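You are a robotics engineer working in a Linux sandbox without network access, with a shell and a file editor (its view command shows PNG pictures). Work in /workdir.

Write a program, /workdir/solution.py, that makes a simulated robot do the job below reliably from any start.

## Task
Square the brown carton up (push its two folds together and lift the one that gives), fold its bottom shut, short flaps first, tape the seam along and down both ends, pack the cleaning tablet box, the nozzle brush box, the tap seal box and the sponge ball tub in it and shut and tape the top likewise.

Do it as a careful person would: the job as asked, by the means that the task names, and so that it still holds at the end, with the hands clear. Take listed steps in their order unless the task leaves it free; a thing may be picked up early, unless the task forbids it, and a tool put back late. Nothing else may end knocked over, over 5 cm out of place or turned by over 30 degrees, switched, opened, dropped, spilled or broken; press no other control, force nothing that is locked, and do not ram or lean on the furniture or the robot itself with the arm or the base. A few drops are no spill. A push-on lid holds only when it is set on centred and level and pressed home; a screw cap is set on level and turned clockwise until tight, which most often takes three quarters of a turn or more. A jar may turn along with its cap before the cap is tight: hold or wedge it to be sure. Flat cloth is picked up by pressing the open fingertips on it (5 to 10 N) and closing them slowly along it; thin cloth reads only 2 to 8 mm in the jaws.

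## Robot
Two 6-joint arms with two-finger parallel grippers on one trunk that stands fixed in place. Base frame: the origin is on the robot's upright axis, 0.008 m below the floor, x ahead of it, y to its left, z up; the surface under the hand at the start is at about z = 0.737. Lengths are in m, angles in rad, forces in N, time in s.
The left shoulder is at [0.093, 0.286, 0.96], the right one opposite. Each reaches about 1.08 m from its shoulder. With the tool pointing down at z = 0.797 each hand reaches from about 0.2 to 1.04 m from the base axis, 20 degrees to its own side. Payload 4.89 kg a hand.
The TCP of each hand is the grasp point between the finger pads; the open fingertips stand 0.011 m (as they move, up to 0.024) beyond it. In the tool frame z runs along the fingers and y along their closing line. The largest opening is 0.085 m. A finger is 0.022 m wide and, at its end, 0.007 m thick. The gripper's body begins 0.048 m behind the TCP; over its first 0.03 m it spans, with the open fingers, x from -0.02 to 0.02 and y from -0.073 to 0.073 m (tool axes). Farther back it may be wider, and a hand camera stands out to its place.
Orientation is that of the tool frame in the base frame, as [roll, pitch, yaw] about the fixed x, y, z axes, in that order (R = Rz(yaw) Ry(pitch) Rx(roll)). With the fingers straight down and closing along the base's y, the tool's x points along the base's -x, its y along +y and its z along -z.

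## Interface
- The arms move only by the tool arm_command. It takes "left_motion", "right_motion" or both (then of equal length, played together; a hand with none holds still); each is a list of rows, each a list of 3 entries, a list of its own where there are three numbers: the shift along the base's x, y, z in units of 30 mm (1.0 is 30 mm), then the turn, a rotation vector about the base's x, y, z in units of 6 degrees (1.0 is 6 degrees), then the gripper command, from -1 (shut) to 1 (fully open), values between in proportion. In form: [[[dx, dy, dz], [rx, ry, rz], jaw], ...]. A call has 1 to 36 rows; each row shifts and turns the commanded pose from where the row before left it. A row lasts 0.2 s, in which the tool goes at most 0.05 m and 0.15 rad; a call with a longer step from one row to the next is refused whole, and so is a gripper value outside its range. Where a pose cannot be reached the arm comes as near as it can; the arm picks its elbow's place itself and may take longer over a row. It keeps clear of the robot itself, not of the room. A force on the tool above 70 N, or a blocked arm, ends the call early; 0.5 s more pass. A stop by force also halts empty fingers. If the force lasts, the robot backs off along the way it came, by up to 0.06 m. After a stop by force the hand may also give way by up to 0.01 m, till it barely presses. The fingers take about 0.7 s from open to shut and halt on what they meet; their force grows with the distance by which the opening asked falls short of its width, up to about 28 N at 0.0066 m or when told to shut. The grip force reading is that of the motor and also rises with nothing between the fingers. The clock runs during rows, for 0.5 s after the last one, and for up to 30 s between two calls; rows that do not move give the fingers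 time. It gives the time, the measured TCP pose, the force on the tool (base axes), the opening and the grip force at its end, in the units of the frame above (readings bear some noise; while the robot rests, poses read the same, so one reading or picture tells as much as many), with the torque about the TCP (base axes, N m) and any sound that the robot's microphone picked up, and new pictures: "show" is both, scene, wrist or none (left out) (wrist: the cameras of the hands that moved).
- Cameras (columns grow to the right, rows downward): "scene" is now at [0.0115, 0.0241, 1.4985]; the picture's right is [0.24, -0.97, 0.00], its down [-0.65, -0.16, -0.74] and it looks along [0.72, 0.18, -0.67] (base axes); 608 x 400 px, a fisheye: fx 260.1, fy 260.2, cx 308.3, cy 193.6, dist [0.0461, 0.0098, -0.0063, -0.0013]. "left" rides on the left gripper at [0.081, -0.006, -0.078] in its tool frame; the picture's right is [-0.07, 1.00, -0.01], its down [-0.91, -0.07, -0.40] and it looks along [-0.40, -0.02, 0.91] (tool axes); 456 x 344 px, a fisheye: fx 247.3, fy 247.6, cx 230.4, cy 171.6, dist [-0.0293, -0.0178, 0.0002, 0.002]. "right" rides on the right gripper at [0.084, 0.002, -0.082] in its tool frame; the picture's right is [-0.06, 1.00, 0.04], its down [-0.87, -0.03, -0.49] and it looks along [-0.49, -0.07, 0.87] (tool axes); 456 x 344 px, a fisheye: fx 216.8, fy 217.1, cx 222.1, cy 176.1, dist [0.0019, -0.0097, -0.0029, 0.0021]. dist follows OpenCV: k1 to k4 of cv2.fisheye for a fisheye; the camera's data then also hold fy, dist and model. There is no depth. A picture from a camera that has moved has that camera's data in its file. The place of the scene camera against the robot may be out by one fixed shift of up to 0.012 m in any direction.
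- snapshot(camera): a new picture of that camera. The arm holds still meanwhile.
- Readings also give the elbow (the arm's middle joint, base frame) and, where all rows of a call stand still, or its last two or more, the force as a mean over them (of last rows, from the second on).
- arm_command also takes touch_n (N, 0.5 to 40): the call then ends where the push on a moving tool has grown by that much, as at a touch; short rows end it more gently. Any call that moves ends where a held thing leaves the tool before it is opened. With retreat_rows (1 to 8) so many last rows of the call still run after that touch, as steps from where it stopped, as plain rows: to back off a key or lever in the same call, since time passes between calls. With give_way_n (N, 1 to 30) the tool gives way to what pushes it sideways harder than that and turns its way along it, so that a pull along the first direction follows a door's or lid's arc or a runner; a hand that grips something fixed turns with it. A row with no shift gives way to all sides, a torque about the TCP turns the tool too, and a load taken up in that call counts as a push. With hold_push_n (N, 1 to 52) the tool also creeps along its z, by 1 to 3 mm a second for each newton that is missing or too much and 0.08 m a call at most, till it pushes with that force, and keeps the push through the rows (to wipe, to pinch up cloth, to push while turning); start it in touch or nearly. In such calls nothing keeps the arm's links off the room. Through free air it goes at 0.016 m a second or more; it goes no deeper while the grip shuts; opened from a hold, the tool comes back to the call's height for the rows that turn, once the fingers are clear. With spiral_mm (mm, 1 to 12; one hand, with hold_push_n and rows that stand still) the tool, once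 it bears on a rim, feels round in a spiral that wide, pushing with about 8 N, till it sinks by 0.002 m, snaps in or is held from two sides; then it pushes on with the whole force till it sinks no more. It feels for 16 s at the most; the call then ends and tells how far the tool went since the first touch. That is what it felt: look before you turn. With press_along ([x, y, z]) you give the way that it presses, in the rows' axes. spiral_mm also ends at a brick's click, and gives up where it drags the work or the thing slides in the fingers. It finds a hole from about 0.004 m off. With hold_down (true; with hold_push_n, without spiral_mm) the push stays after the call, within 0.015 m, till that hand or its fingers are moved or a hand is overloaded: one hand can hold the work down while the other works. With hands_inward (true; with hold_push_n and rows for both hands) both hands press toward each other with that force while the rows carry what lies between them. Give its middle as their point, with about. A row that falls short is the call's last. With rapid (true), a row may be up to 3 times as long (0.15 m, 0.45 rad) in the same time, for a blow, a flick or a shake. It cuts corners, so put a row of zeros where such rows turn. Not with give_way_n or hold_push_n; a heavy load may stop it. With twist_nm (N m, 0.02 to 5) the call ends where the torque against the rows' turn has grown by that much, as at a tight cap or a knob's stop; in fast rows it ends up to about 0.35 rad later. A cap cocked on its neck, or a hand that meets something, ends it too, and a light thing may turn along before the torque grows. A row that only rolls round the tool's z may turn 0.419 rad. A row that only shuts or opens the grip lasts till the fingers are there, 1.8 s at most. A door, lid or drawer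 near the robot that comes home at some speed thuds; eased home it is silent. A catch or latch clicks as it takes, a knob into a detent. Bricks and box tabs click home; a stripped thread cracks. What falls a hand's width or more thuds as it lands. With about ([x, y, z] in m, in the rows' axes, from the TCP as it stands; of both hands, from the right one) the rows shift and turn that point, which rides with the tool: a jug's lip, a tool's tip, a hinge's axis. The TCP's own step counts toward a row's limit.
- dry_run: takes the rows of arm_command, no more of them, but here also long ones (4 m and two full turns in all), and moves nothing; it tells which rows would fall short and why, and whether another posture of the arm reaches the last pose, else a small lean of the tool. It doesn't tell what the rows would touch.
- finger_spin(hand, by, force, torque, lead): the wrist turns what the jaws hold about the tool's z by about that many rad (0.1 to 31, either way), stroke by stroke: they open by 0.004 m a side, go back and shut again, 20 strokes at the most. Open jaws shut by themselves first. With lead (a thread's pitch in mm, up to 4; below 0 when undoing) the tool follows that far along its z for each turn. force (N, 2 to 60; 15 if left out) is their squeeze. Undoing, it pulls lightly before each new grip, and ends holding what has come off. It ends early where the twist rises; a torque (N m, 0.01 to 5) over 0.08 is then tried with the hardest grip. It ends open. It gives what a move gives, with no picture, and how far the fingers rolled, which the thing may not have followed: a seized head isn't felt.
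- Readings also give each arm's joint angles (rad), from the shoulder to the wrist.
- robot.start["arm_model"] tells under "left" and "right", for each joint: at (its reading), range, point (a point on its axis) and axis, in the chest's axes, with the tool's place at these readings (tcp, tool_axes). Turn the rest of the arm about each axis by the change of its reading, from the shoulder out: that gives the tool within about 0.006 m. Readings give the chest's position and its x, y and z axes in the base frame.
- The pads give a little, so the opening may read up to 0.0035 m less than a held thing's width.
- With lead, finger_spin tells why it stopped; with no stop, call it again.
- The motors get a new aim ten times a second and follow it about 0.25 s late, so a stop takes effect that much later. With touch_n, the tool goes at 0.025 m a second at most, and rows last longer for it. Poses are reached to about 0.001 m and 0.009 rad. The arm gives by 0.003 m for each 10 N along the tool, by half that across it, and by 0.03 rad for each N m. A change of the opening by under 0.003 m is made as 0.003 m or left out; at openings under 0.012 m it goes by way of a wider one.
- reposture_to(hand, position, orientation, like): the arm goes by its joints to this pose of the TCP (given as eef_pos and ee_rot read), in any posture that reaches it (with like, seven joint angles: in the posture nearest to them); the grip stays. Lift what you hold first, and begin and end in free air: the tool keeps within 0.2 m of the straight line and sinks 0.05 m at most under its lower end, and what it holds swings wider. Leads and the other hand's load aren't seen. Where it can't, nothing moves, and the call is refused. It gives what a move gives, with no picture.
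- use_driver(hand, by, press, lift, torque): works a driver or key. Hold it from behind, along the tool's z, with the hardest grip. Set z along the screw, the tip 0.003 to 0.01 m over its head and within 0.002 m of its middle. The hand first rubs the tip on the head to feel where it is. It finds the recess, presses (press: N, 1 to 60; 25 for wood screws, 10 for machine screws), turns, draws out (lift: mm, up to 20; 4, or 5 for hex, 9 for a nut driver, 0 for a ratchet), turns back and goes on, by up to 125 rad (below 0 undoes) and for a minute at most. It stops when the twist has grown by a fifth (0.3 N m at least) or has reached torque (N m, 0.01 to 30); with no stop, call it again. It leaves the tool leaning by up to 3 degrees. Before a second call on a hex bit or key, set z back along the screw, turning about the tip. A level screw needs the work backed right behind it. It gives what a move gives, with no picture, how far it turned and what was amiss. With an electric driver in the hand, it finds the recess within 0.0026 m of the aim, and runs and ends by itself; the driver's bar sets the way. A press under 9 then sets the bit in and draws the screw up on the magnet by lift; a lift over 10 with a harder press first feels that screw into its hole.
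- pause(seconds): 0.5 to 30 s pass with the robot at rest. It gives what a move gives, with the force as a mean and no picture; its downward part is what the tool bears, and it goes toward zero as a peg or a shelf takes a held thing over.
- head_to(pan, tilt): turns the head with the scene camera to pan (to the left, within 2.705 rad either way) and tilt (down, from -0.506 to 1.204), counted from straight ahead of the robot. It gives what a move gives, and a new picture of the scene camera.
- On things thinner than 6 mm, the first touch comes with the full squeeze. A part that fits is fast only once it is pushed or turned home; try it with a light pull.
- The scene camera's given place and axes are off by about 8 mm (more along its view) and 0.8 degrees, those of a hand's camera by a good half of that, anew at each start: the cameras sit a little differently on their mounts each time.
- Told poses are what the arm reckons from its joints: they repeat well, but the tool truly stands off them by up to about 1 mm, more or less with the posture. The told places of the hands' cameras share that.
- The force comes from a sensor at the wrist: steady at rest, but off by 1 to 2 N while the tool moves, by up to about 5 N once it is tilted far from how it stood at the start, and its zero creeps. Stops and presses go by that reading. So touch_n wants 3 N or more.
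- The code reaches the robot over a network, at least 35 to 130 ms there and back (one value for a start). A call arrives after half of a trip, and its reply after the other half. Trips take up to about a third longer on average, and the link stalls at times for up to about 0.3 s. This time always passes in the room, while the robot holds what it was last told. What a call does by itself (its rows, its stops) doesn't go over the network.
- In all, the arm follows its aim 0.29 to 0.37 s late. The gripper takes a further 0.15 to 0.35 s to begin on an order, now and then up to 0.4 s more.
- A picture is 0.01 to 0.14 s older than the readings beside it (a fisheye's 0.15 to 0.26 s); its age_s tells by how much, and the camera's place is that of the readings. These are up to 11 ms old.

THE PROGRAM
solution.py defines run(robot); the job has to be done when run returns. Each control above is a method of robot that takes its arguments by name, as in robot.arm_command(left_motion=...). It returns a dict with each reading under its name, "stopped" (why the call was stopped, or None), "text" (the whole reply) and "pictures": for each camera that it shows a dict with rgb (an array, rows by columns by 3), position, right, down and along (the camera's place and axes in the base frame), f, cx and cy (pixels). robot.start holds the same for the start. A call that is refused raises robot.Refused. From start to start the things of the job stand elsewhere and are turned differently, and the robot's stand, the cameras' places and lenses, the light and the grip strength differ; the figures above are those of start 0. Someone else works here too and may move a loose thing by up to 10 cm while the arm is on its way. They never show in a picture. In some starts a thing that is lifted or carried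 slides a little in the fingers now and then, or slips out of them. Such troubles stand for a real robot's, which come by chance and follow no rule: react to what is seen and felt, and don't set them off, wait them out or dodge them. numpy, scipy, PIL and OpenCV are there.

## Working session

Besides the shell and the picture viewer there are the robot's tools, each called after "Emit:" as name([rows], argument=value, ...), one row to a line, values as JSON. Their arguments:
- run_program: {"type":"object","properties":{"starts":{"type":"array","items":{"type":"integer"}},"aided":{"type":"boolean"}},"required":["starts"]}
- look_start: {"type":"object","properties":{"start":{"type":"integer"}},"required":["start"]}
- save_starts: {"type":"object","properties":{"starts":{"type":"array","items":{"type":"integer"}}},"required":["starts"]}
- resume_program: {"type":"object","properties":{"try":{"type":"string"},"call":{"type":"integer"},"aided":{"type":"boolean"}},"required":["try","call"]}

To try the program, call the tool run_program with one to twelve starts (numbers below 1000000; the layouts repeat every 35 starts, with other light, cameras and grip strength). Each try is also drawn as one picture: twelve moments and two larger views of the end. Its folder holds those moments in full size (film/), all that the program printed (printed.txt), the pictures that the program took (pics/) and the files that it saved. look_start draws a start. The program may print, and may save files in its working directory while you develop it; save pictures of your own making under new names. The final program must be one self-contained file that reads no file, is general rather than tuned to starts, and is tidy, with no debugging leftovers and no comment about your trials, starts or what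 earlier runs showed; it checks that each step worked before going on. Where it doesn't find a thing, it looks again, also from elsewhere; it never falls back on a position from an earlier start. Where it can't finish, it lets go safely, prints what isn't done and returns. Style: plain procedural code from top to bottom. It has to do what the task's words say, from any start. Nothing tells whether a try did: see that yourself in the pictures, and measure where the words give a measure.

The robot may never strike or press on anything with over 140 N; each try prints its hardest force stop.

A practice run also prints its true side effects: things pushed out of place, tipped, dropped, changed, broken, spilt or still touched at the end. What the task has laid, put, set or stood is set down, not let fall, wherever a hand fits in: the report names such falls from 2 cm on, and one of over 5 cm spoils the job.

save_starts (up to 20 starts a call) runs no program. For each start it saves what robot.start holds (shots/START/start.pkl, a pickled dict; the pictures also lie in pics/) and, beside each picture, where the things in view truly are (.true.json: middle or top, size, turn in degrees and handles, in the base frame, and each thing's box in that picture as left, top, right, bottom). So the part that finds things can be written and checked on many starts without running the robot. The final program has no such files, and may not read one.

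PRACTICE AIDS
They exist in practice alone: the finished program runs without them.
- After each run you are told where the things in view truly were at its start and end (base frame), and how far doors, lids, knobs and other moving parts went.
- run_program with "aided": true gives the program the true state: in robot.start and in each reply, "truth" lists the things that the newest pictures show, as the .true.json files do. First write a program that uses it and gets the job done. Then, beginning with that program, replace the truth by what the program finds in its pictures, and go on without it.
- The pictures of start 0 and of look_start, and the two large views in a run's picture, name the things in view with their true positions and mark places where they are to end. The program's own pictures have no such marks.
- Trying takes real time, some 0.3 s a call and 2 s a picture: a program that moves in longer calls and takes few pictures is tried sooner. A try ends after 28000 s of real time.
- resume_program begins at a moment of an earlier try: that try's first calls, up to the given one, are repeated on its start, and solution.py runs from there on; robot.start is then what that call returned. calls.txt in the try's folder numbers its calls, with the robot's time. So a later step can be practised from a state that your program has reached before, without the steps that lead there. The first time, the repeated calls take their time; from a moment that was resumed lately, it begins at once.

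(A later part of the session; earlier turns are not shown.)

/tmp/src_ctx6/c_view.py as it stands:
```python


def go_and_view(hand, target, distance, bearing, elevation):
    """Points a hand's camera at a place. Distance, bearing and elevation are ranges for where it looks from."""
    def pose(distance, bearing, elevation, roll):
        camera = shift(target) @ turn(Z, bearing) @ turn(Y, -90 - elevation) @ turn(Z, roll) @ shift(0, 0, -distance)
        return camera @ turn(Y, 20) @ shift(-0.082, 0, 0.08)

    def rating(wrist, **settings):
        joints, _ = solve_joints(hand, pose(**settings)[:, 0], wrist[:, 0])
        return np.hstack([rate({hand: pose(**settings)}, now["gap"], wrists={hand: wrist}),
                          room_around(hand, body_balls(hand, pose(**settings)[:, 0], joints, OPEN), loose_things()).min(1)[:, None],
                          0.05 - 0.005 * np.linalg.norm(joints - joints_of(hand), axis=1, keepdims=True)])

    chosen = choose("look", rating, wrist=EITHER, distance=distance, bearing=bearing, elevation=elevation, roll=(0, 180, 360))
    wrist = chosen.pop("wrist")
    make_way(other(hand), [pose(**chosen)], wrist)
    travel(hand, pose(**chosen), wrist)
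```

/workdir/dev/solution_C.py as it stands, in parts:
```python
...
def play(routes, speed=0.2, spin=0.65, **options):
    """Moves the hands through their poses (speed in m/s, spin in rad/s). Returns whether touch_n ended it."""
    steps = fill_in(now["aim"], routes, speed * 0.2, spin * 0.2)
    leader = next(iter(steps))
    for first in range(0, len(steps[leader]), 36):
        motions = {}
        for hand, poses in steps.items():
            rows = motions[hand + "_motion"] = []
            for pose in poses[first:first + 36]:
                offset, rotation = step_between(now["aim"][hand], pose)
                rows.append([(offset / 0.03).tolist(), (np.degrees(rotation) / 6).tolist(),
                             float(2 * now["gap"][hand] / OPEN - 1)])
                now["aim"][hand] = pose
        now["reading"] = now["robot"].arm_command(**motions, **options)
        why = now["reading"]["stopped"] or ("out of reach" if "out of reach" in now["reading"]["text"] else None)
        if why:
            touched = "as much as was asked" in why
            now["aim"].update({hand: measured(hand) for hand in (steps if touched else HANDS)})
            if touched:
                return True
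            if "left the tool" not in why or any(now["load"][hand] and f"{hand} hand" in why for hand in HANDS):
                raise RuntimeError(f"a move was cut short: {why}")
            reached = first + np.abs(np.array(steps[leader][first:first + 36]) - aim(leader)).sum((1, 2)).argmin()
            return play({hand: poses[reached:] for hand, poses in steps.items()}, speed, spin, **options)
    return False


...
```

```bash
cd /workdir && cat src/d_carry.py; cat src/z_run.py
```

```text
# ---------------------------------------------------------------- gripping and carrying

STAND_OFF = shift(0, 0, -0.06)
WAY_IN = np.array([STAND_OFF, np.eye(4)])
OVER_FLAPS = 0.21


def look_again(name):
    """Looks at a thing that the hands have come to. Returns the small move from its expected place to its true one."""
    expected, aims = place_of(name), dict(now["aim"])
    see(name)
    hands_stayed = all(lies_near(aim(hand), aims[hand], 0.01, 5) for hand in HANDS)
    if not (hands_stayed and lies_near(place_of(name), expected, 0.02, 10)):
        raise RuntimeError(f"the {name} has moved")
    return place_of(name) @ inverse(expected)


def arrive(name, routes):
    """Takes the hands to where their routes for a thing begin. Returns these routes for where the thing then is."""
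    if len(routes) == 2:
        travel_both({hand: route[0] for hand, route in routes.items()})
    else:
        (hand, route), = routes.items()
        make_way(other(hand), route)
        travel(hand, route[0])
    moved = look_again(name)
    return {hand: moved @ route for hand, route in routes.items()}


def balls_for(low, high, radius):
    """A grid of balls that fills a box."""
    steps = [np.linspace(a + radius * 0.7, b - radius * 0.7, math.ceil((b - a) / radius / 2.6) + (b - a < 2.6 * radius))
             for a, b in zip(low, high)]
    middles = np.stack(np.meshgrid(*steps), -1).reshape(-1, 3)
    return np.column_stack([middles, np.full(len(middles), radius)])


def rate_move(side, origin, grip, goal, gap):
    """Rates taking a thing with one hand, the left or the right one by the sign of side, and putting it down."""
    def rate_hand(hand):
        swing = np.linalg.norm(solve_joints(hand, taking[:, 0])[0] - solve_joints(hand, putting[:, 0])[0],
                               axis=1, keepdims=True)
        with leaving_out("carton"):
            at_goal = rate({hand: putting}, {hand: gap})
        return np.hstack([rate({hand: taking}, {hand: gap}), at_goal, 0.05 - 0.005 * swing])

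    taking, putting = origin @ grip @ WAY_IN, goal @ grip @ WAY_IN[[0, 1, 1]]
    putting[:, 2, 2, 3] = np.maximum(putting[:, 2, 2, 3], now["table"][2, 3] + OVER_FLAPS + 0.025)
    return np.where(side < 0, *map(rate_hand, HANDS))


def plan_move(name, grip_and_goal, gap, **ranges):
    """The hand, the grip and the goal that leave most room for moving a thing, and that room."""
    def rating(side, **settings):
        return rate_move(side, place_of(name), *grip_and_goal(**settings), gap)

    with leaving_out(name):
        chosen, spare = search(rating, side=EITHER, **ranges)
    return hand_on(chosen.pop("side")), *grip_and_goal(**chosen), spare


def close_on(name, hand, route, width):
    """Goes round a thing of that width and shuts the jaws; on the goods step by step, and only till they hold."""
    if play({hand: arrive(name, {hand: route})[hand][:2]}, speed=0.07, touch_n=8):
        raise RuntimeError(f"the {hand} hand has met something on its way to the {name}")
    set_gaps(**{hand: width + 0.001 if name in GOODS else 0})
    while squeeze(hand) < 7 and now["gap"][hand] > max(width - 0.01, 0.004):
        set_gaps(**{hand: now["gap"][hand] - 0.003})
    if squeeze(hand) < 7 or abs(opening(hand) - width) > min(0.007, 0.8 * width):
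        raise RuntimeError(f"the {hand} hand has missed the {name}")


def take(name, hand, grip, gap, width, balls):
    now["gap"][hand] = gap
    close_on(name, hand, place_of(name) @ grip @ WAY_IN, width)
    origin, _ = now["things"].pop(name)
    now["held"] = dict(name=name, hand=hand, origin=origin, width=opening(hand))
    now["load"][hand] = inverse(grip), balls
    play({hand: [shift(0, 0, 0.05) @ aim(hand)]}, speed=0.1)


def still_held():
    return opening(now["held"]["hand"]) > 0.5 * now["held"]["width"] and squeeze(now["held"]["hand"]) > 3


def carry(goal):
    hand = now["held"]["hand"]
    travel(hand, goal @ inverse(now["load"][hand][0]), speed=0.2, spin=0.6)
    if not still_held():
        raise RuntimeError(f"the {now['held']['name']} has slipped out of the fingers")


def release(pose):
    """Opens the jaws and notes that what they held is now about there."""
    held, now["held"] = now["held"], None
    now["load"][held["hand"]] = None
    note(held["name"], pose)
    set_gaps(**{held["hand"]: held["width"] + (0.01 if held["name"] in GOODS else 0.027)})


def put(goal, rise=0.05):
    """Carries the held thing to above its goal, lowers it till it stands and leaves it there."""
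    hand = now["held"]["hand"]
    pose = goal @ inverse(now["load"][hand][0])
    carry(shift(0, 0, rise) @ goal)
    if not play({hand: [shift(0, 0, 0.008) @ pose]}, speed=0.05, touch_n=9):
        play({hand: [shift(0, 0, -0.001) @ pose]}, speed=0.008, touch_n=7)
    if not lies_near(aim(hand), pose, 0.025, 5):
        play({hand: [shift(0, 0, rise) @ pose]}, speed=0.05)
        raise RuntimeError(f"something is in the way of the {now['held']['name']}")
    release(goal)
    play({hand: [aim(hand) @ STAND_OFF]}, speed=0.08)


# ---------------------------------------------------------------- sliding

LEANING = dict(lean_x=(-50, 0, 50), lean_y=(-50, 0, 50), spin=(-180, 0, 180))


def sliding(name, x, y, yaw, lag=1):
    """The poses of a thing on its way over the table to a place. With a lag over 1, y and yaw change later than x."""
    first_x, first_y, first_yaw, height = table_place(name)
    share = np.linspace(0, 1, 7)
    return on_table(first_x + (x - first_x) * share, first_y + (y - first_y) * share ** lag,
                    first_yaw + wrap(yaw - first_yaw) * share ** lag, height)


def fingertips_at(point, lean_x, lean_y, spin, gap=0.0):
    """The hand with its fingertips at a point (a shift), leaning along x and y, with its camera at spin from x."""
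    return point @ turn(X, -lean_y) @ turn(Y, lean_x) @ turn(Z, spin) @ DOWN @ shift(0, 0, -fingertip(gap))


def dragging(way, spot, lean_x, lean_y, spin):
    """The shut hand's route down onto a spot on a thing, along with it and up again."""
    pose = fingertips_at(np.eye(4), lean_x, lean_y, spin)
    corner = (pose[..., :3, :2] @ (np.tanh(10 * pose[..., 2, :2]) * FINGERTIPS)[..., None])[..., 0]
    points = apply(way, spot)[..., [0, *range(7), 6], :] + np.outer([0.06, *[0] * 7, 0.06], Z)
    return shift(points + corner) @ pose


def drag(name, routes, newtons):
    """Presses fingertips on a thing and draws it over the table."""
    now["gap"].update(dict.fromkeys(routes, 0))
    routes = arrive(name, routes)
    free = {hand: feel(hand) for hand in routes}
    play({hand: [route[0], shift(0, 0, 0.004) @ route[1]] for hand, route in routes.items()}, speed=0.05)
    for hand, route in routes.items():
        route[:, 2, 3] += 0.004 - press(hand, -Z, newtons, 0.00035, free[hand], 0.018)
    play({hand: route[2:] for hand, route in routes.items()}, speed=0.05)


def note_slid(name, way):
    note(name, way[-1] @ inverse(way[0]) @ place_of(name))
    see(name)


def room_along(way, balls):
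    """How far a sliding thing stays from the others at each moment; at first it may be as close as it lies."""
    room = np.min([box_distance(apply(way, balls[:, :3]), *box) - balls[:, 3]
                   for box in loose_things() + furniture()[1:3]], (0, -1))
    return ROOM_NEEDED + 3 * room + np.maximum(0.03 - 3 * room[..., :1], 0) * np.linspace(1, 0, 7)


# ---------------------------------------------------------------- the job

def back_off(hand):
    """Draws a hand straight back, or up if it points down, till it is clear of everything."""
    way = Z if aim(hand)[2, 2] < -0.9 else -aim(hand)[:3, 2]
    poses = shift(np.outer(np.arange(0, 0.23, 0.02), way)) @ aim(hand)
    joints, reach = solve_joints(hand, poses)
    room = clearance(hand, joints, furniture() + loose_things(), standing_balls(other(hand))).min(1)
    play({hand: [poses[np.where(reach > 0, np.minimum(room, 0.015), -1).argmax()]]}, speed=0.06)


def let_go():
    """After a mishap: takes both hands off the work and puts down what one of them holds."""
    now["aim"] = {hand: measured(hand) for hand in HANDS}
    for hand in HANDS:
        if not now["load"][hand]:
            set_gaps(**{hand: min(opening(hand) + 0.01, OPEN)})
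        back_off(hand)
    if now["held"] and still_held():
        put(now["held"]["origin"])
    elif now["held"]:
        name = now["held"]["name"]
        release(now["held"]["origin"])
        for thing in dict.fromkeys(("carton", name)):
            see(thing)


def steps():
    return [("finding the things", survey),
            ("laying out the work", lay_out_work),
            ("laying the tape gun ready", lambda: slide_gun(*now["gun's rest"])),
            ("squaring the carton", square_up),
            ("standing it bottom up", lambda: stand_up(BOTTOM)),
            ("folding the bottom", fold_bottom),
            ("taping the bottom", lambda: tape_seam(BOTTOM)),
            ("turning the carton over", lambda: stand_up(TOP)),
            *[("packing the goods", pack_next)] * len(GOODS),
            ("folding the top", fold_top),
            ("taping the top", lambda: tape_seam(TOP)),
            ("putting the tape gun back", put_gun_back),
            ("taking the hands away", clear_view)]


def attempt(what, step):
    """Tries a step, again after a mishap. Returns whether it worked."""
    for count in range(6):
        try:
            if count:
                let_go()
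            step()
            return True
        except (RuntimeError, now["robot"].Refused) as trouble:
            print(f"Trouble while {what}: {trouble}")
    return False


def run(robot):
    begin(robot)
    waiting = steps()
    while waiting and attempt(*waiting[0]):
        waiting.pop(0)
    if waiting:
        attempt("letting go", let_go)
        print("Not done: " + ", ".join(dict(waiting)))
    else:
        print("The carton is packed and taped.")
```

```bash
cd /workdir && cat dev/cl.sh dev/pm.py; ls runs/109_start290; wc -l runs/109_start290/calls.txt; ls runs/109_start290/pics | grep png | wc -l; ls runs/109_start290/pics | grep png | tail -60 | tr '\n' ' '
```

```text
#!/bin/bash
# cl.sh RUN a b: compact call list (durations; P pause, s snapshot)
awk -v a=$2 -v b=$3 '{d=$2-t; t=$2} /snapshot|head_to/{n++} $1>=a && $1<=b {if($4=="snapshot") printf "s%d ", n+2; else if($4=="pause") printf "[%d]P%s ", $1, (d>2? int(d):""); else printf "%.1f ", d}' /workdir/runs/$1/calls.txt; echo
# pm.py RUN name... -> montage of pics (by index in the sorted list, or a:b ranges)
import sys, glob, cv2, numpy as np, os
d = sorted(glob.glob('/workdir/runs/%s*' % sys.argv[1]))[0]; F = sorted(glob.glob(d + '/pics/*.png')); ims = []
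if len(sys.argv) == 2: print(len(F), ' '.join('%d%s' % (i, os.path.basename(f).split('_')[1][0]) for i, f in enumerate(F))); sys.exit()
for a in sys.argv[2:]:
    for i in (range(*map(int, a.split(':'))) if ':' in a else [int(a)]):
        im = cv2.imread(F[i]); im = cv2.resize(im[60:300, 150:468] if 'scene' in F[i] else im, (380, 287), interpolation=cv2.INTER_AREA if 'scene' not in F[i] else cv2.INTER_CUBIC)
        cv2.putText(im, '%d%s' % (i % len(F), os.path.basename(F[i]).split('_')[1][0]), (4, 22), 0, .7, (255, 255, 0), 2); ims.append(im)
c = min(4, len(ims)); ims += [0 * ims[0]] * (-len(ims) % c)
cv2.imwrite('/workdir/dev/v.png', np.vstack([np.hstack(ims[i:i + c]) for i in range(0, len(ims), c)]))
calls.txt
film
film.png
pics
printed.txt
solution.py
617 runs/109_start290/calls.txt
165
390_left.png 393_scene.png 394_left.png 406_scene.png 407_left.png 411_scene.png 412_left.png 423_scene.png 424_left.png 426_scene.png 427_left.png 431_scene.png 432_left.png 444_scene.png 445_left.png 449_scene.png 450_left.png 458_scene.png 459_left.png 473_scene.png 474_left.png 481_scene.png 482_left.png 489_left.png 495_scene.png 496_left.png 497_right.png 500_scene.png 501_left.png 502_right.png 507_scene.png 508_left.png 517_scene.png 518_left.png 532_scene.png 533_left.png 542_scene.png 543_left.png 560_scene.png 561_left.png 562_right.png 565_scene.png 566_left.png 567_right.png 573_scene.png 574_left.png 582_scene.png 583_left.png 596_scene.png 597_left.png 599_scene.png 600_left.png 603_scene.png 604_left.png 612_scene.png 613_left.png 628_scene.png 629_left.png 636_scene.png 637_left.png 
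```

```bash
cd /workdir && cat src/c_see.py src/c_view.py
```

```text
# ---------------------------------------------------------------- cameras

CAMERAS = ("scene", *HANDS)


def prepared(camera, picture):
    """A picture with its camera's pose as told, its colours as logarithms and the balls of the arms as they stand."""
    balls = [body_balls(hand, measured(hand)[None], joints_of(hand)[None], opening(hand)) for hand in HANDS]
    return dict(picture, camera=camera, told=frame(picture["position"], picture["along"], vec(*picture["right"])),
                tones=np.log(cv2.GaussianBlur(picture["rgb"] + np.float32(12), (0, 0), 0.7)),
                balls=(np.vstack([middles[0] for middles, _ in balls]), np.hstack([radii for _, radii in balls])))


def take_pictures(*cameras):
    now["reading"] = now["robot"].pause(seconds=0.5)
    return [prepared(camera, now["robot"].snapshot(camera=camera)["pictures"][camera]) for camera in cameras]


def into_camera(picture):
    return inverse(picture["told"] @ now["mounts"][picture["camera"]])


def project(picture, points):
    """The pixels of points given in the camera's frame, and which of them lie in the picture."""
    radius = np.hypot(points[..., 0], points[..., 1]) + 1e-12
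    angle = np.arctan2(radius, points[..., 2])
    bent = angle * np.polyval([*picture["dist"][::-1], 1], np.minimum(angle, 1.3) ** 2)
    focal, centre = (picture["f"], picture["fy"]), (picture["cx"], picture["cy"])
    pixels = points[..., :2] * (bent / radius)[..., None] * focal + centre
    size = vec(*picture["rgb"].shape[1::-1])
    inside = ((pixels > 1) & (pixels < size - 2)).all(-1) & (bent * picture["f"] < 0.485 * size[0])
    return pixels.astype(np.float32), inside


def sample(picture, image, points):
    """What an image made from the picture shows at a 2D array of points in the camera's frame, and if it does."""
    pixels, inside = project(picture, points)
    return cv2.remap(image, pixels, None, cv2.INTER_LINEAR, borderMode=cv2.BORDER_REPLICATE), inside


def in_sight(picture, points):
    """Which points, given in the camera's frame, lie in the picture and not behind an arm."""
    middles, radii = apply(into_camera(picture), picture["balls"][0]), picture["balls"][1] + 0.004
    distance, along = np.linalg.norm(middles, axis=1), unit(points) @ middles.T
    between = (along > 0.05) & (along - radii < np.linalg.norm(points, axis=-1)[..., None])
    hidden = between & (distance ** 2 - along ** 2 < radii ** 2)
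    return project(picture, points)[1] & ~hidden.any(-1)


# ---------------------------------------------------------------- fitting models to the edges in pictures

EDGE_AXIS, _, _, EDGE_RANK = np.array(list(np.ndindex(3, 2, 2, 24))).T
EDGE_POINTS = 2 * np.array([np.roll([(0.5 + 0.618 * rank) % 1, a, b], axis)
                            for axis, a, b, rank in np.ndindex(3, 2, 2, 24)]) - 1
SCAN = 60  # So many pixels to each side of a model's edge are searched.


def cast(model, rays):
    """For rays from the origin: the block that each meets first, how far away that is, and the normal there."""
    back, each = inverse(model), np.arange(len(rays))
    pace = back[:, :3, :3] @ rays.T + 1e-12
    enter = (-np.sign(pace) - back[:, :3, 3:]) / pace
    first = enter.max(1)
    depth = np.where((first > 0) & (first < (enter + 2 / np.abs(pace)).min(1)), first, 9)
    which = depth.argmin(0)
    return np.where(depth.min(0) < 9, which, -1), depth.min(0), unit(back[which, enter[which, :, each].argmax(1), :3])


def outline(model, scenery, spacing):
    """The points on a model's edges that look like edges from the origin, and that the scenery does not hide.

    For each: its block, its place on the cube, the direction across the edge, and on which side (1, -1 or 0)
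    the table shows, which is the scenery's first block."""
    owner, k = np.nonzero(spacing * (EDGE_RANK + 0.5) < 2 * np.linalg.norm(model[:, :3, :3], axis=1)[:, EDGE_AXIS])
    spots = np.insert(EDGE_POINTS[k], 3, 1, 1)[..., None]
    points = (model[owner] @ spots)[:, :3, 0]
    across = unit(np.cross(points, model[owner, :3, EDGE_AXIS[k]]))
    rays = [unit(points + side * 0.0002 * across) for side in (1, -1)]
    which, depth, normal = zip(*[cast(np.concatenate([model, scenery]), side) for side in rays])
    step = ((rays[0] * depth[0][:, None] - rays[1] * depth[1][:, None]) * normal[0]).sum(1)
    seen = (((np.abs(step) > 0.0007) | (np.abs((normal[0] * normal[1]).sum(1)) < 0.9))
            & (np.abs(np.minimum(*depth) - np.linalg.norm(points, axis=1)) < 0.003))
    return owner[seen], spots[seen], across[seen], (1 * (which[0] == len(model)) - (which[1] == len(model)))[seen]


def edge_clues(picture, models, scenery):
    """Scans the picture across the edges of the first model. The others are that model with each of its values nudged.

    For each point: how far the nudges move it, the size of a pixel, its weight, and for each pixel of its scan
    the place and the clearness (0 to 1) of the nearest edge."""
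    owner, spots, across, table_side = outline(models[0], into_camera(picture) @ scenery, 0.008)
    points = (models[:, owner] @ spots)[..., :3, 0]
    seen = in_sight(picture, points[0])
    if not seen.any():
        return None
    (points, *nudged), across, table_side = points[:, seen], across[seen], table_side[seen]
    pixel = np.linalg.norm(points, axis=1, keepdims=True) / picture["f"]
    line = points[:, None] + np.arange(-SCAN - 2, SCAN + 3)[:, None] * (pixel * across)[:, None]
    aside = (pixel * np.cross(unit(points), across))[:, None]
    tones, inside = zip(*[sample(picture, picture["tones"], line + k * aside) for k in (-2, 0, 2)])
    change = np.gradient(np.mean(tones, 0), axis=1)
    slope = np.linalg.norm(change, axis=-1)
    before, middle, after = slope[:, 1:-3], slope[:, 2:-2], slope[:, 3:-1]
    likely = np.all(inside, 0) & ((table_side[:, None, None] * change).max(-1) >= 0) & (slope > 0.03)
    peaks = likely[:, 2:-2] & (middle > before) & (middle >= after)
    places = np.arange(-SCAN, SCAN + 1) + (after - before) / np.where(peaks, 4 * middle - 2 * (before + after), 1)
    nearest = tuple(distance_transform_edt(~peaks, sampling=(1000, 1), return_distances=False, return_indices=True))
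    clearness = (middle ** 2 / (middle ** 2 + 0.06 ** 2))[nearest] * peaks.any(1, keepdims=True)
    moves = ((nudged - points) * across).sum(-1).T / pixel
    return moves, pixel[:, 0], 0.4 + 0.6 * np.abs(table_side), places[nearest], clearness


def fit(pictures, as_seen, spreads, scenery):
    """Finds the values, each within about its spread of zero, that lay a model's edges on those in the pictures.

    as_seen gives the model in the frame of a picture's camera.
    Returns the values and, for each, the share of the edges it depends on that the pictures bear out."""
    count = len(spreads)
    values, nudges = np.zeros(count), 0.01 * np.eye(count + 1, count, -1)
    for scatter, share in ((2, 1), (2, 1), (2, 0.35), (1, 0.35), (0.1, 1)):
        clues = [edge_clues(picture, np.array([as_seen(v * spreads, picture) for v in values + nudges]), scenery)
                 for picture in pictures]
        if not any(clues):
            return values * spreads, np.zeros(count)
        moves, pixel, weight, places, clearness = map(np.concatenate, zip(*filter(None, clues)))
        slopes, trust = 100 * moves, 0.2 * weight / (0.4 + (0.0007 / pixel) ** 2)
        tries = np.clip(150000 // len(pixel), 60, 500), count
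        steps = chance.normal(0, np.linspace([0], [scatter], tries[0]), tries) * (chance.random(tries) < share)
        for slack in (0.006, 0.004, 0.003, 0.002, 0.0015, 0.001, 0.001):
            offsets = steps @ slopes.T
            at = np.arange(len(pixel)), np.clip(np.rint(offsets), -SCAN, SCAN).astype(int) + SCAN
            misses = places[at] - offsets
            agreement = clearness[at] * np.exp(-0.5 * misses ** 2 / (1 + (slack / pixel) ** 2))
            pull = (agreement * trust * misses) @ slopes - steps - values
            steps += np.linalg.solve(((agreement * trust)[:, None] * slopes.T) @ slopes + np.eye(count),
                                     pull[..., None])[..., 0]
        best = (agreement @ weight - ((steps + values) ** 2).sum(1)).argmax()
        values = values + steps[best]
    bearing = np.abs(slopes) * pixel[:, None]
    bearing *= weight[:, None] / (bearing.max(0) + 1e-9)
    return values * spreads, agreement[best] @ bearing / (bearing.sum(0) + 1)


def calibrate(pictures, cameras, height_spread=0.0):
    """Fits how these cameras sit on their mounts, together with the flat carton's place, way round and height."""
    def mounts(values):
        return {**now["mounts"], **{camera: nudge(values[6 * k + 4:]) for k, camera in enumerate(cameras)}}

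    def carton(values):
        return shift(0, 0, values[3]) @ slid(place_of("carton"), values)

    def as_seen(values, picture):
        return inverse(picture["told"] @ mounts(values)[picture["camera"]]) @ carton(values) @ model

    def fit_from(values):
        for scale, free in ((2, 0), (1, 1), (0.5, 1)):
            spreads = np.r_[scale * vec(0.008, 0.008, 1.5, height_spread), free * mount_spreads]
            change, support = fit(pictures, lambda v, picture: as_seen(values + v, picture), spreads, scenery)
            values = values + change
        return support[4:].mean(), support[4:].reshape(-1, 6).mean(1).min(), values

    model, scenery = model_of("carton", now["shapes"]["carton"]), room_model(now["table"] @ shift(0, 0, -0.03))
    mount_spreads = np.repeat([(0.01, 0.011) if camera == "scene" else (0.005, 0.006) for camera in cameras], 3)
    fits = [fit_from(np.r_[0, 0, yaw, 0, 0 * mount_spreads]) for yaw in (0, 180)]
    now["support"] = [np.round(found[:2], 2) for found in fits]
    _, weakest, values = max(fits, key=lambda found: found[0])
    if weakest < BORNE_OUT:
        raise RuntimeError("the pictures do not agree on the carton")
    now["mounts"], now["table"] = mounts(values), shift(0, 0, values[3]) @ now["table"]
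    note("carton", carton(values))


# ---------------------------------------------------------------- looking

def go_and_view(hands, target, **ranges):
    """Points the camera of one of these hands at a place. Returns that hand.

    The ranges are for the distance, bearing and elevation that it looks from, and for the way that the hand faces."""
    def pose(distance, bearing, elevation, facing):
        camera = shift(target) @ turn(Z, bearing) @ turn(Y, -90 - elevation) @ turn(Z, bearing - facing)
        return camera @ shift(0, 0, -distance) @ turn(Y, 20) @ shift(-0.082, 0, 0.08)

    def rating(hand, poses):
        joints, _ = solve_joints(hand, poses[:, 0])
        room = room_around(hand, body_balls(hand, poses[:, 0], joints, OPEN), loose_things()).min(1, keepdims=True)
        return np.hstack([rate({hand: poses}, now["gap"]), room - 0.015,
                          0.05 - 0.005 * np.linalg.norm(joints - joints_of(hand), axis=1, keepdims=True)])

    plans = {hand: search(lambda **settings: rating(hand, pose(**settings)), **ranges) for hand in hands}
    hand = max(hands, key=lambda hand: plans[hand][1])
    chosen, spare = plans[hand]
    if spare < ROOM_NEEDED:
        raise RuntimeError("there is no room to take a look")
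    make_way(other(hand), [pose(**chosen)])
    travel(hand, pose(**chosen))
    return hand


def feel_table():
    """Finds the table's height by touching the flat carton on it."""
    height = table_place("carton")[3]
    spot = apply(place_of("carton"), vec(0.02, 0, height))

    def route(spin):
        return fingertips_at(shift(spot) @ shift(0, 0, vec(0.06, 0.02, -0.025)), 0, 0, spin)

    now["gap"]["left"] = 0
    with leaving_out("carton"):
        poses = route(**choose("touch the carton", lambda spin: rate({"left": route(spin)[:, :2]}, now["gap"]),
                               spin=(-180, 0, 180)))
    poses = arrive("carton", {"left": poses})["left"]
    play({"left": poses[:2]}, speed=0.05)
    free = feel("left")
    if not play({"left": poses[2:]}, speed=0.007, touch_n=4):
        raise RuntimeError("the left hand does not meet the carton")
    press("left", -Z, 4, 0.0003, free, 0.006)
    rise = shift(0, 0, measured("left")[2, 3] - fingertip(0) - 2 * height - now["table"][2, 3])
    now["table"] = rise @ now["table"]
    note("carton", rise @ place_of("carton"))
    play({"left": poses[:1]}, speed=0.08)


def survey():
    """Finds the table, the cameras' true places and all the things."""
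    find_table()
    now["things"] = {"leaflet": (on_table(0.6, 0.42, 0), [(vec(-0.2, -0.33, 0), vec(0.15, 0.33, 0.27))])}
    if box_distance(standing_balls("right")[0], *furniture()[1]).min() < 0.12:
        play({"right": [shift(now["table"][:3, :3] @ vec(-0.08, 0.08, 0)) @ aim("right")]})
    pictures = clear_view()
    if not find("carton", pictures, 0.6 * BORNE_OUT):
        search_for("carton", BORNE_OUT / 2)
    for hand in HANDS:
        for facing, distance in ((-110, 0.27), (0, 0.42), (110, 0.27)):
            facing = SIDE[hand] * (facing - 90)
            go_and_view([hand], place_of("carton")[:3, 3], distance=distance + vec(-0.05, 0, 0.05),
                        elevation=(55, 65, 85), bearing=facing + vec(90, 180, 270), facing=facing + vec(-30, 0, 30))
            pictures += take_pictures(hand)
        if hand == "left":
            calibrate(pictures, ("scene", "left"), 0.006)
            fit_table(pictures, [now["table"]])
            feel_table()
    pictures[:1] = clear_view()
    calibrate(pictures, CAMERAS)
    fit_table(pictures, [now["table"]])
    now["doubt"] = 0
    find_leaflet(pictures)
    for name in ("gun", *GOODS):
        if not find(name, pictures):
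            search_for(name)
    now["gun's place"] = table_place("gun")[:3]


def clear_view():
    """Takes both hands off the table. Returns a picture of the scene."""
    for hand in HANDS:
        make_way(hand, [aim(other(hand))])
    return take_pictures("scene")


def search_for(name, needed=BORNE_OUT):
    """Looks for a thing with head and hand: where its colours show, then all over the table. Returns the pictures."""
    for spot in (None, (0.2, 0.6), (0.2, 0.25), (0.35, 0.6), (0.35, 0.25)):
        pictures = clear_view()
        evidence = cv2.GaussianBlur(colour_map(name, pictures, [0.015]), (0, 0), 4 if name in GOODS else 10)
        x, y = spot or np.clip(TABLE_GRID.reshape(-1, 3)[evidence.argmax(), :2], (0.05, 0.15), (0.35, 0.7))
        hand = go_and_view(HANDS, apply(now["table"], vec(x, y, 0)),
                           distance=(0.38 if name == "carton" else 0.25, 0.38, 0.5),
                           elevation=(50, 75, 90), bearing=(0, 180, 360), facing=(-180, 0, 180))
        pictures += take_pictures(hand)
        if find(name, pictures, needed):
            return pictures
    raise RuntimeError(f"the {name} is nowhere to be seen")


def see(name, *shapes):
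    """Sees anew where a thing is and what shape it has, which may also be about one of these."""
    near = [hand for hand in HANDS if np.linalg.norm(aim(hand)[:3, 3] - place_of(name)[:3, 3]) < 0.4]
    pictures, shapes = take_pictures("scene", *near), (now["shapes"][name], *shapes)
    guesses = [(place_of(name), shape) for shape in shapes]
    if not track(name, pictures, guesses + (guess_anew(name, pictures) if name in GOODS else [])):
        if now["held"]:
            raise RuntimeError(f"the {name} has moved")
        pictures = search_for(name)
        track(name, pictures, [(place_of(name), shape) for shape in shapes])


def see_off_table(name, pose, hand):
    """Where a thing is that should be at this pose near a hand, or None if it is not there."""
    model = model_of(name, now["shapes"][name])
    values, support = fit(take_pictures(hand), lambda v, picture: into_camera(picture) @ pose @ nudge(v) @ model,
                          np.repeat([0.005, 0.05], 3), scenery_for(name))
    now["support"] = support[:2].min()
    return pose @ nudge(values) if support[:2].min() > 0.7 * BORNE_OUT else None
```

```bash
cd /workdir && export OMP_NUM_THREADS=1 && python3 dev/pm.py 109_start290 106:130; sed -n 385,470p runs/109_start290/calls.txt | cut -c1-150
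```

```text
385 992.5 s arm_command
386 995.2 s arm_command
387 996.1 s arm_command
388 997.9 s arm_command
389 998.8 s arm_command
390 1000.5 s arm_command
391 1001.6 s pause
392 1001.6 s snapshot
393 1001.7 s snapshot
394 1003.1 s pause
395 1003.2 s snapshot
396 1003.3 s snapshot
397 1014.4 s arm_command
398 1017.3 s arm_command
399 1018.4 s pause
400 1018.5 s snapshot
401 1018.5 s snapshot
402 1020.8 s pause
403 1022.9 s arm_command
404 1023.9 s pause
405 1024.9 s arm_command
406 1025.9 s pause
407 1026.9 s arm_command
408 1028.0 s pause
409 1028.9 s arm_command
410 1029.9 s pause
411 1033.0 s arm_command
412 1034.1 s pause
413 1034.2 s snapshot
414 1034.2 s snapshot
415 1043.6 s arm_command
416 1047.5 s arm_command
417 1048.6 s pause
418 1048.6 s snapshot
419 1048.7 s snapshot
420 1053.2 s arm_command
421 1055.0 s arm_command
422 1056.3 s arm_command
423 1058.0 s arm_command
424 1059.3 s arm_command
425 1064.9 s arm_command
426 1066.0 s pause
427 1066.1 s snapshot
428 1066.1 s snapshot
429 1067.6 s arm_command
430 1075.5 s arm_command
431 1079.8 s arm_command
432 1080.7 s arm_command
433 1082.5 s arm_command
434 1083.4 s arm_command
435 1091.2 s arm_command
436 1093.6 s arm_command
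437 1095.7 s arm_command
438 1097.4 s arm_command
439 1099.0 s arm_command
440 1100.4 s arm_command
441 1101.4 s pause
442 1101.5 s snapshot
443 1101.6 s snapshot
444 1106.1 s arm_command
445 1107.8 s arm_command
446 1109.2 s arm_command
447 1110.5 s arm_command
448 1117.1 s arm_command
449 1118.2 s pause
450 1118.2 s snapshot
451 1118.3 s snapshot
452 1119.8 s arm_command
453 1128.0 s arm_command
454 1129.8 s arm_command
455 1131.3 s arm_command
456 1133.6 s arm_command
457 1134.7 s pause
458 1134.7 s snapshot
459 1147.1 s arm_command
460 1151.7 s arm_command
461 1159.7 s arm_command
462 1165.0 s arm_command
463 1166.1 s pause
464 1166.1 s snapshot
465 1166.2 s snapshot
466 1166.3 s snapshot
467 1173.4 s arm_command
468 1174.5 s pause
469 1174.5 s snapshot
470 1174.6 s snapshot
```

View /workdir/dev/v.png

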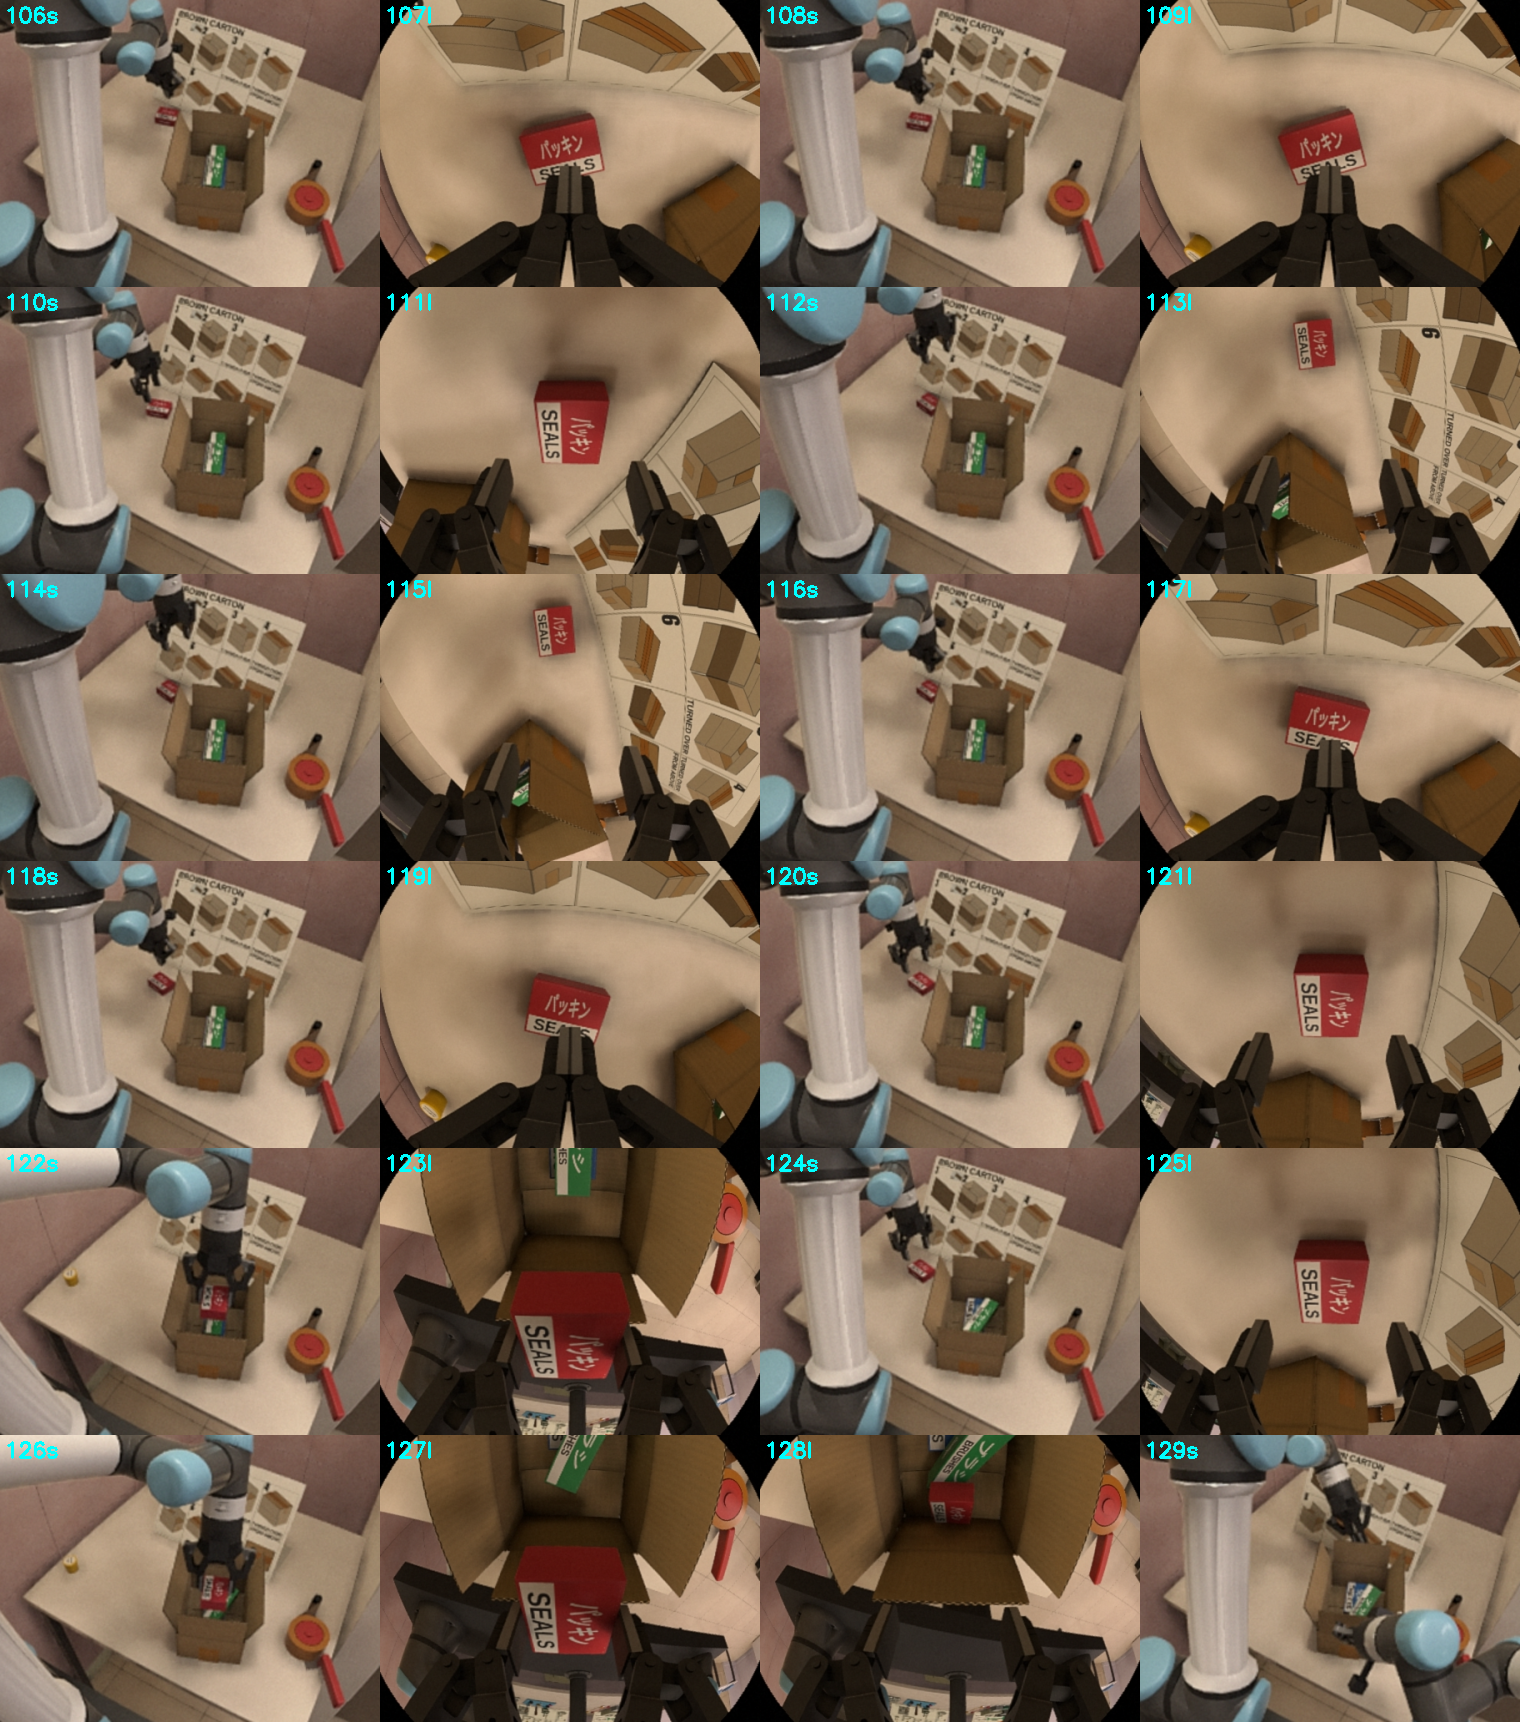

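```bash
cd /workdir && for r in 101 103 109; do for d in runs/${r}_start*; do n=$(grep -c Trouble $d/printed.txt); [ $n -gt 0 ] && (echo "== $d"; grep Trouble $d/printed.txt | sed 's/Trouble while //; s/a move was cut short: //; s/; the commanded.*//' | cut -c1-140); done; done; ls runs | sed 's/_.*//' | uniq -c | tail -14 | tr '\n' ';'
```

```text
== runs/101_start221
packing the goods: the sponge ball tub has moved
folding the top: stopped in row 8 (left hand): the force on the tool passed its limit at 81 N (the readings are from after the stop) (hand o
== runs/101_start222
packing the goods: the left hand feels nothing where it should press
packing the goods: the sponge ball tub has moved
== runs/101_start225
packing the goods: the left hand has missed the sponge ball tub
packing the goods: the sponge ball tub has moved
== runs/101_start227
packing the goods: something is in the way of the tap seal box
packing the goods: something is in the way of the tap seal box
packing the goods: something is in the way of the tap seal box
packing the goods: something is in the way of the tap seal box
packing the goods: something is in the way of the tap seal box
packing the goods: something is in the way of the tap seal box
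== runs/101_start230
folding the top: stopped in row 8 (right hand): the force on the tool passed its limit at 88 N (the readings are from after the stop) (hand 
folding the top: stopped in row 9 (right hand): the force on the tool passed its limit at 75 N (the readings are from after the stop) (hand 
folding the top: the carton has moved
folding the top: a flap has not stayed folded
folding the top: a flap has not stayed folded
folding the top: a flap has not stayed folded
== runs/101_start231
packing the goods: something is in the way of the tap seal box
packing the goods: the sponge ball tub has moved
== runs/101_start233
folding the top: stopped in row 7 (left hand): the force on the tool passed its limit at 84 N (the readings are from after the stop) (hand o
== runs/101_start243
putting the tape gun back: the gun does not lie where it should
putting the tape gun back: the gun does not lie where it should
== runs/103_start242
packing the goods: the left hand feels nothing where it should press
packing the goods: the nozzle brush box has moved
== runs/103_start244
taping the bottom: there is no room to tape the seam
== runs/103_start245
taping the bottom: stopped in row 7 (left hand): the held thing left the tool
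taping the bottom: there is no room to slide the gun
taping the bottom: there is no room to slide the gun
taping the bottom: there is no room to slide the gun
taping the bottom: there is no room to slide the gun
taping the bottom: there is no room to slide the gun
== runs/103_start256
packing the goods: stopped in row 3 (right hand): the held thing left the tool
== runs/103_start262
packing the goods: stopped in row 9 (right hand): the held thing left the tool
== runs/109_start283
packing the goods: the sponge ball tub has moved
== runs/109_start285
taping the top: stopped in row 6 (left hand): the held thing left the tool
== runs/109_start290
packing the goods: stopped in row 32 (left hand): the held thing left the tool
packing the goods: stopped in row 10 (left hand): the held thing left the tool
packing the goods: something is in the way of the tap seal box
packing the goods: something is in the way of the sponge ball tub
packing the goods: something is in the way of the sponge ball tub
packing the goods: something is in the way of the sponge ball tub
packing the goods: stopped in row 34 (left hand): the held thing left the tool
packing the goods: something is in the way of the sponge ball tub
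packing the goods: something is in the way of the sponge ball tub
== runs/109_start293
packing the goods: the cleaning tablet box has moved
== runs/109_start298
packing the goods: the sponge ball tub has moved
== runs/109_start309
packing the goods: the left hand has missed the cleaning tablet box
packing the goods: the cleaning tablet box has moved
== runs/109_start314
packing the goods: stopped in row 11 (left hand): the held thing left the tool
packing the goods: stopped in row 12 (left hand): the held thing left the tool
packing the goods: stopped in row 9 (left hand): the held thing left the tool
      1 096;      1 097;      6 098;      1 099;     12 100;     12 101;      1 102;     12 103;      1 104;      1 105;      1 106;      1 107;      6 108;     12 109;
```

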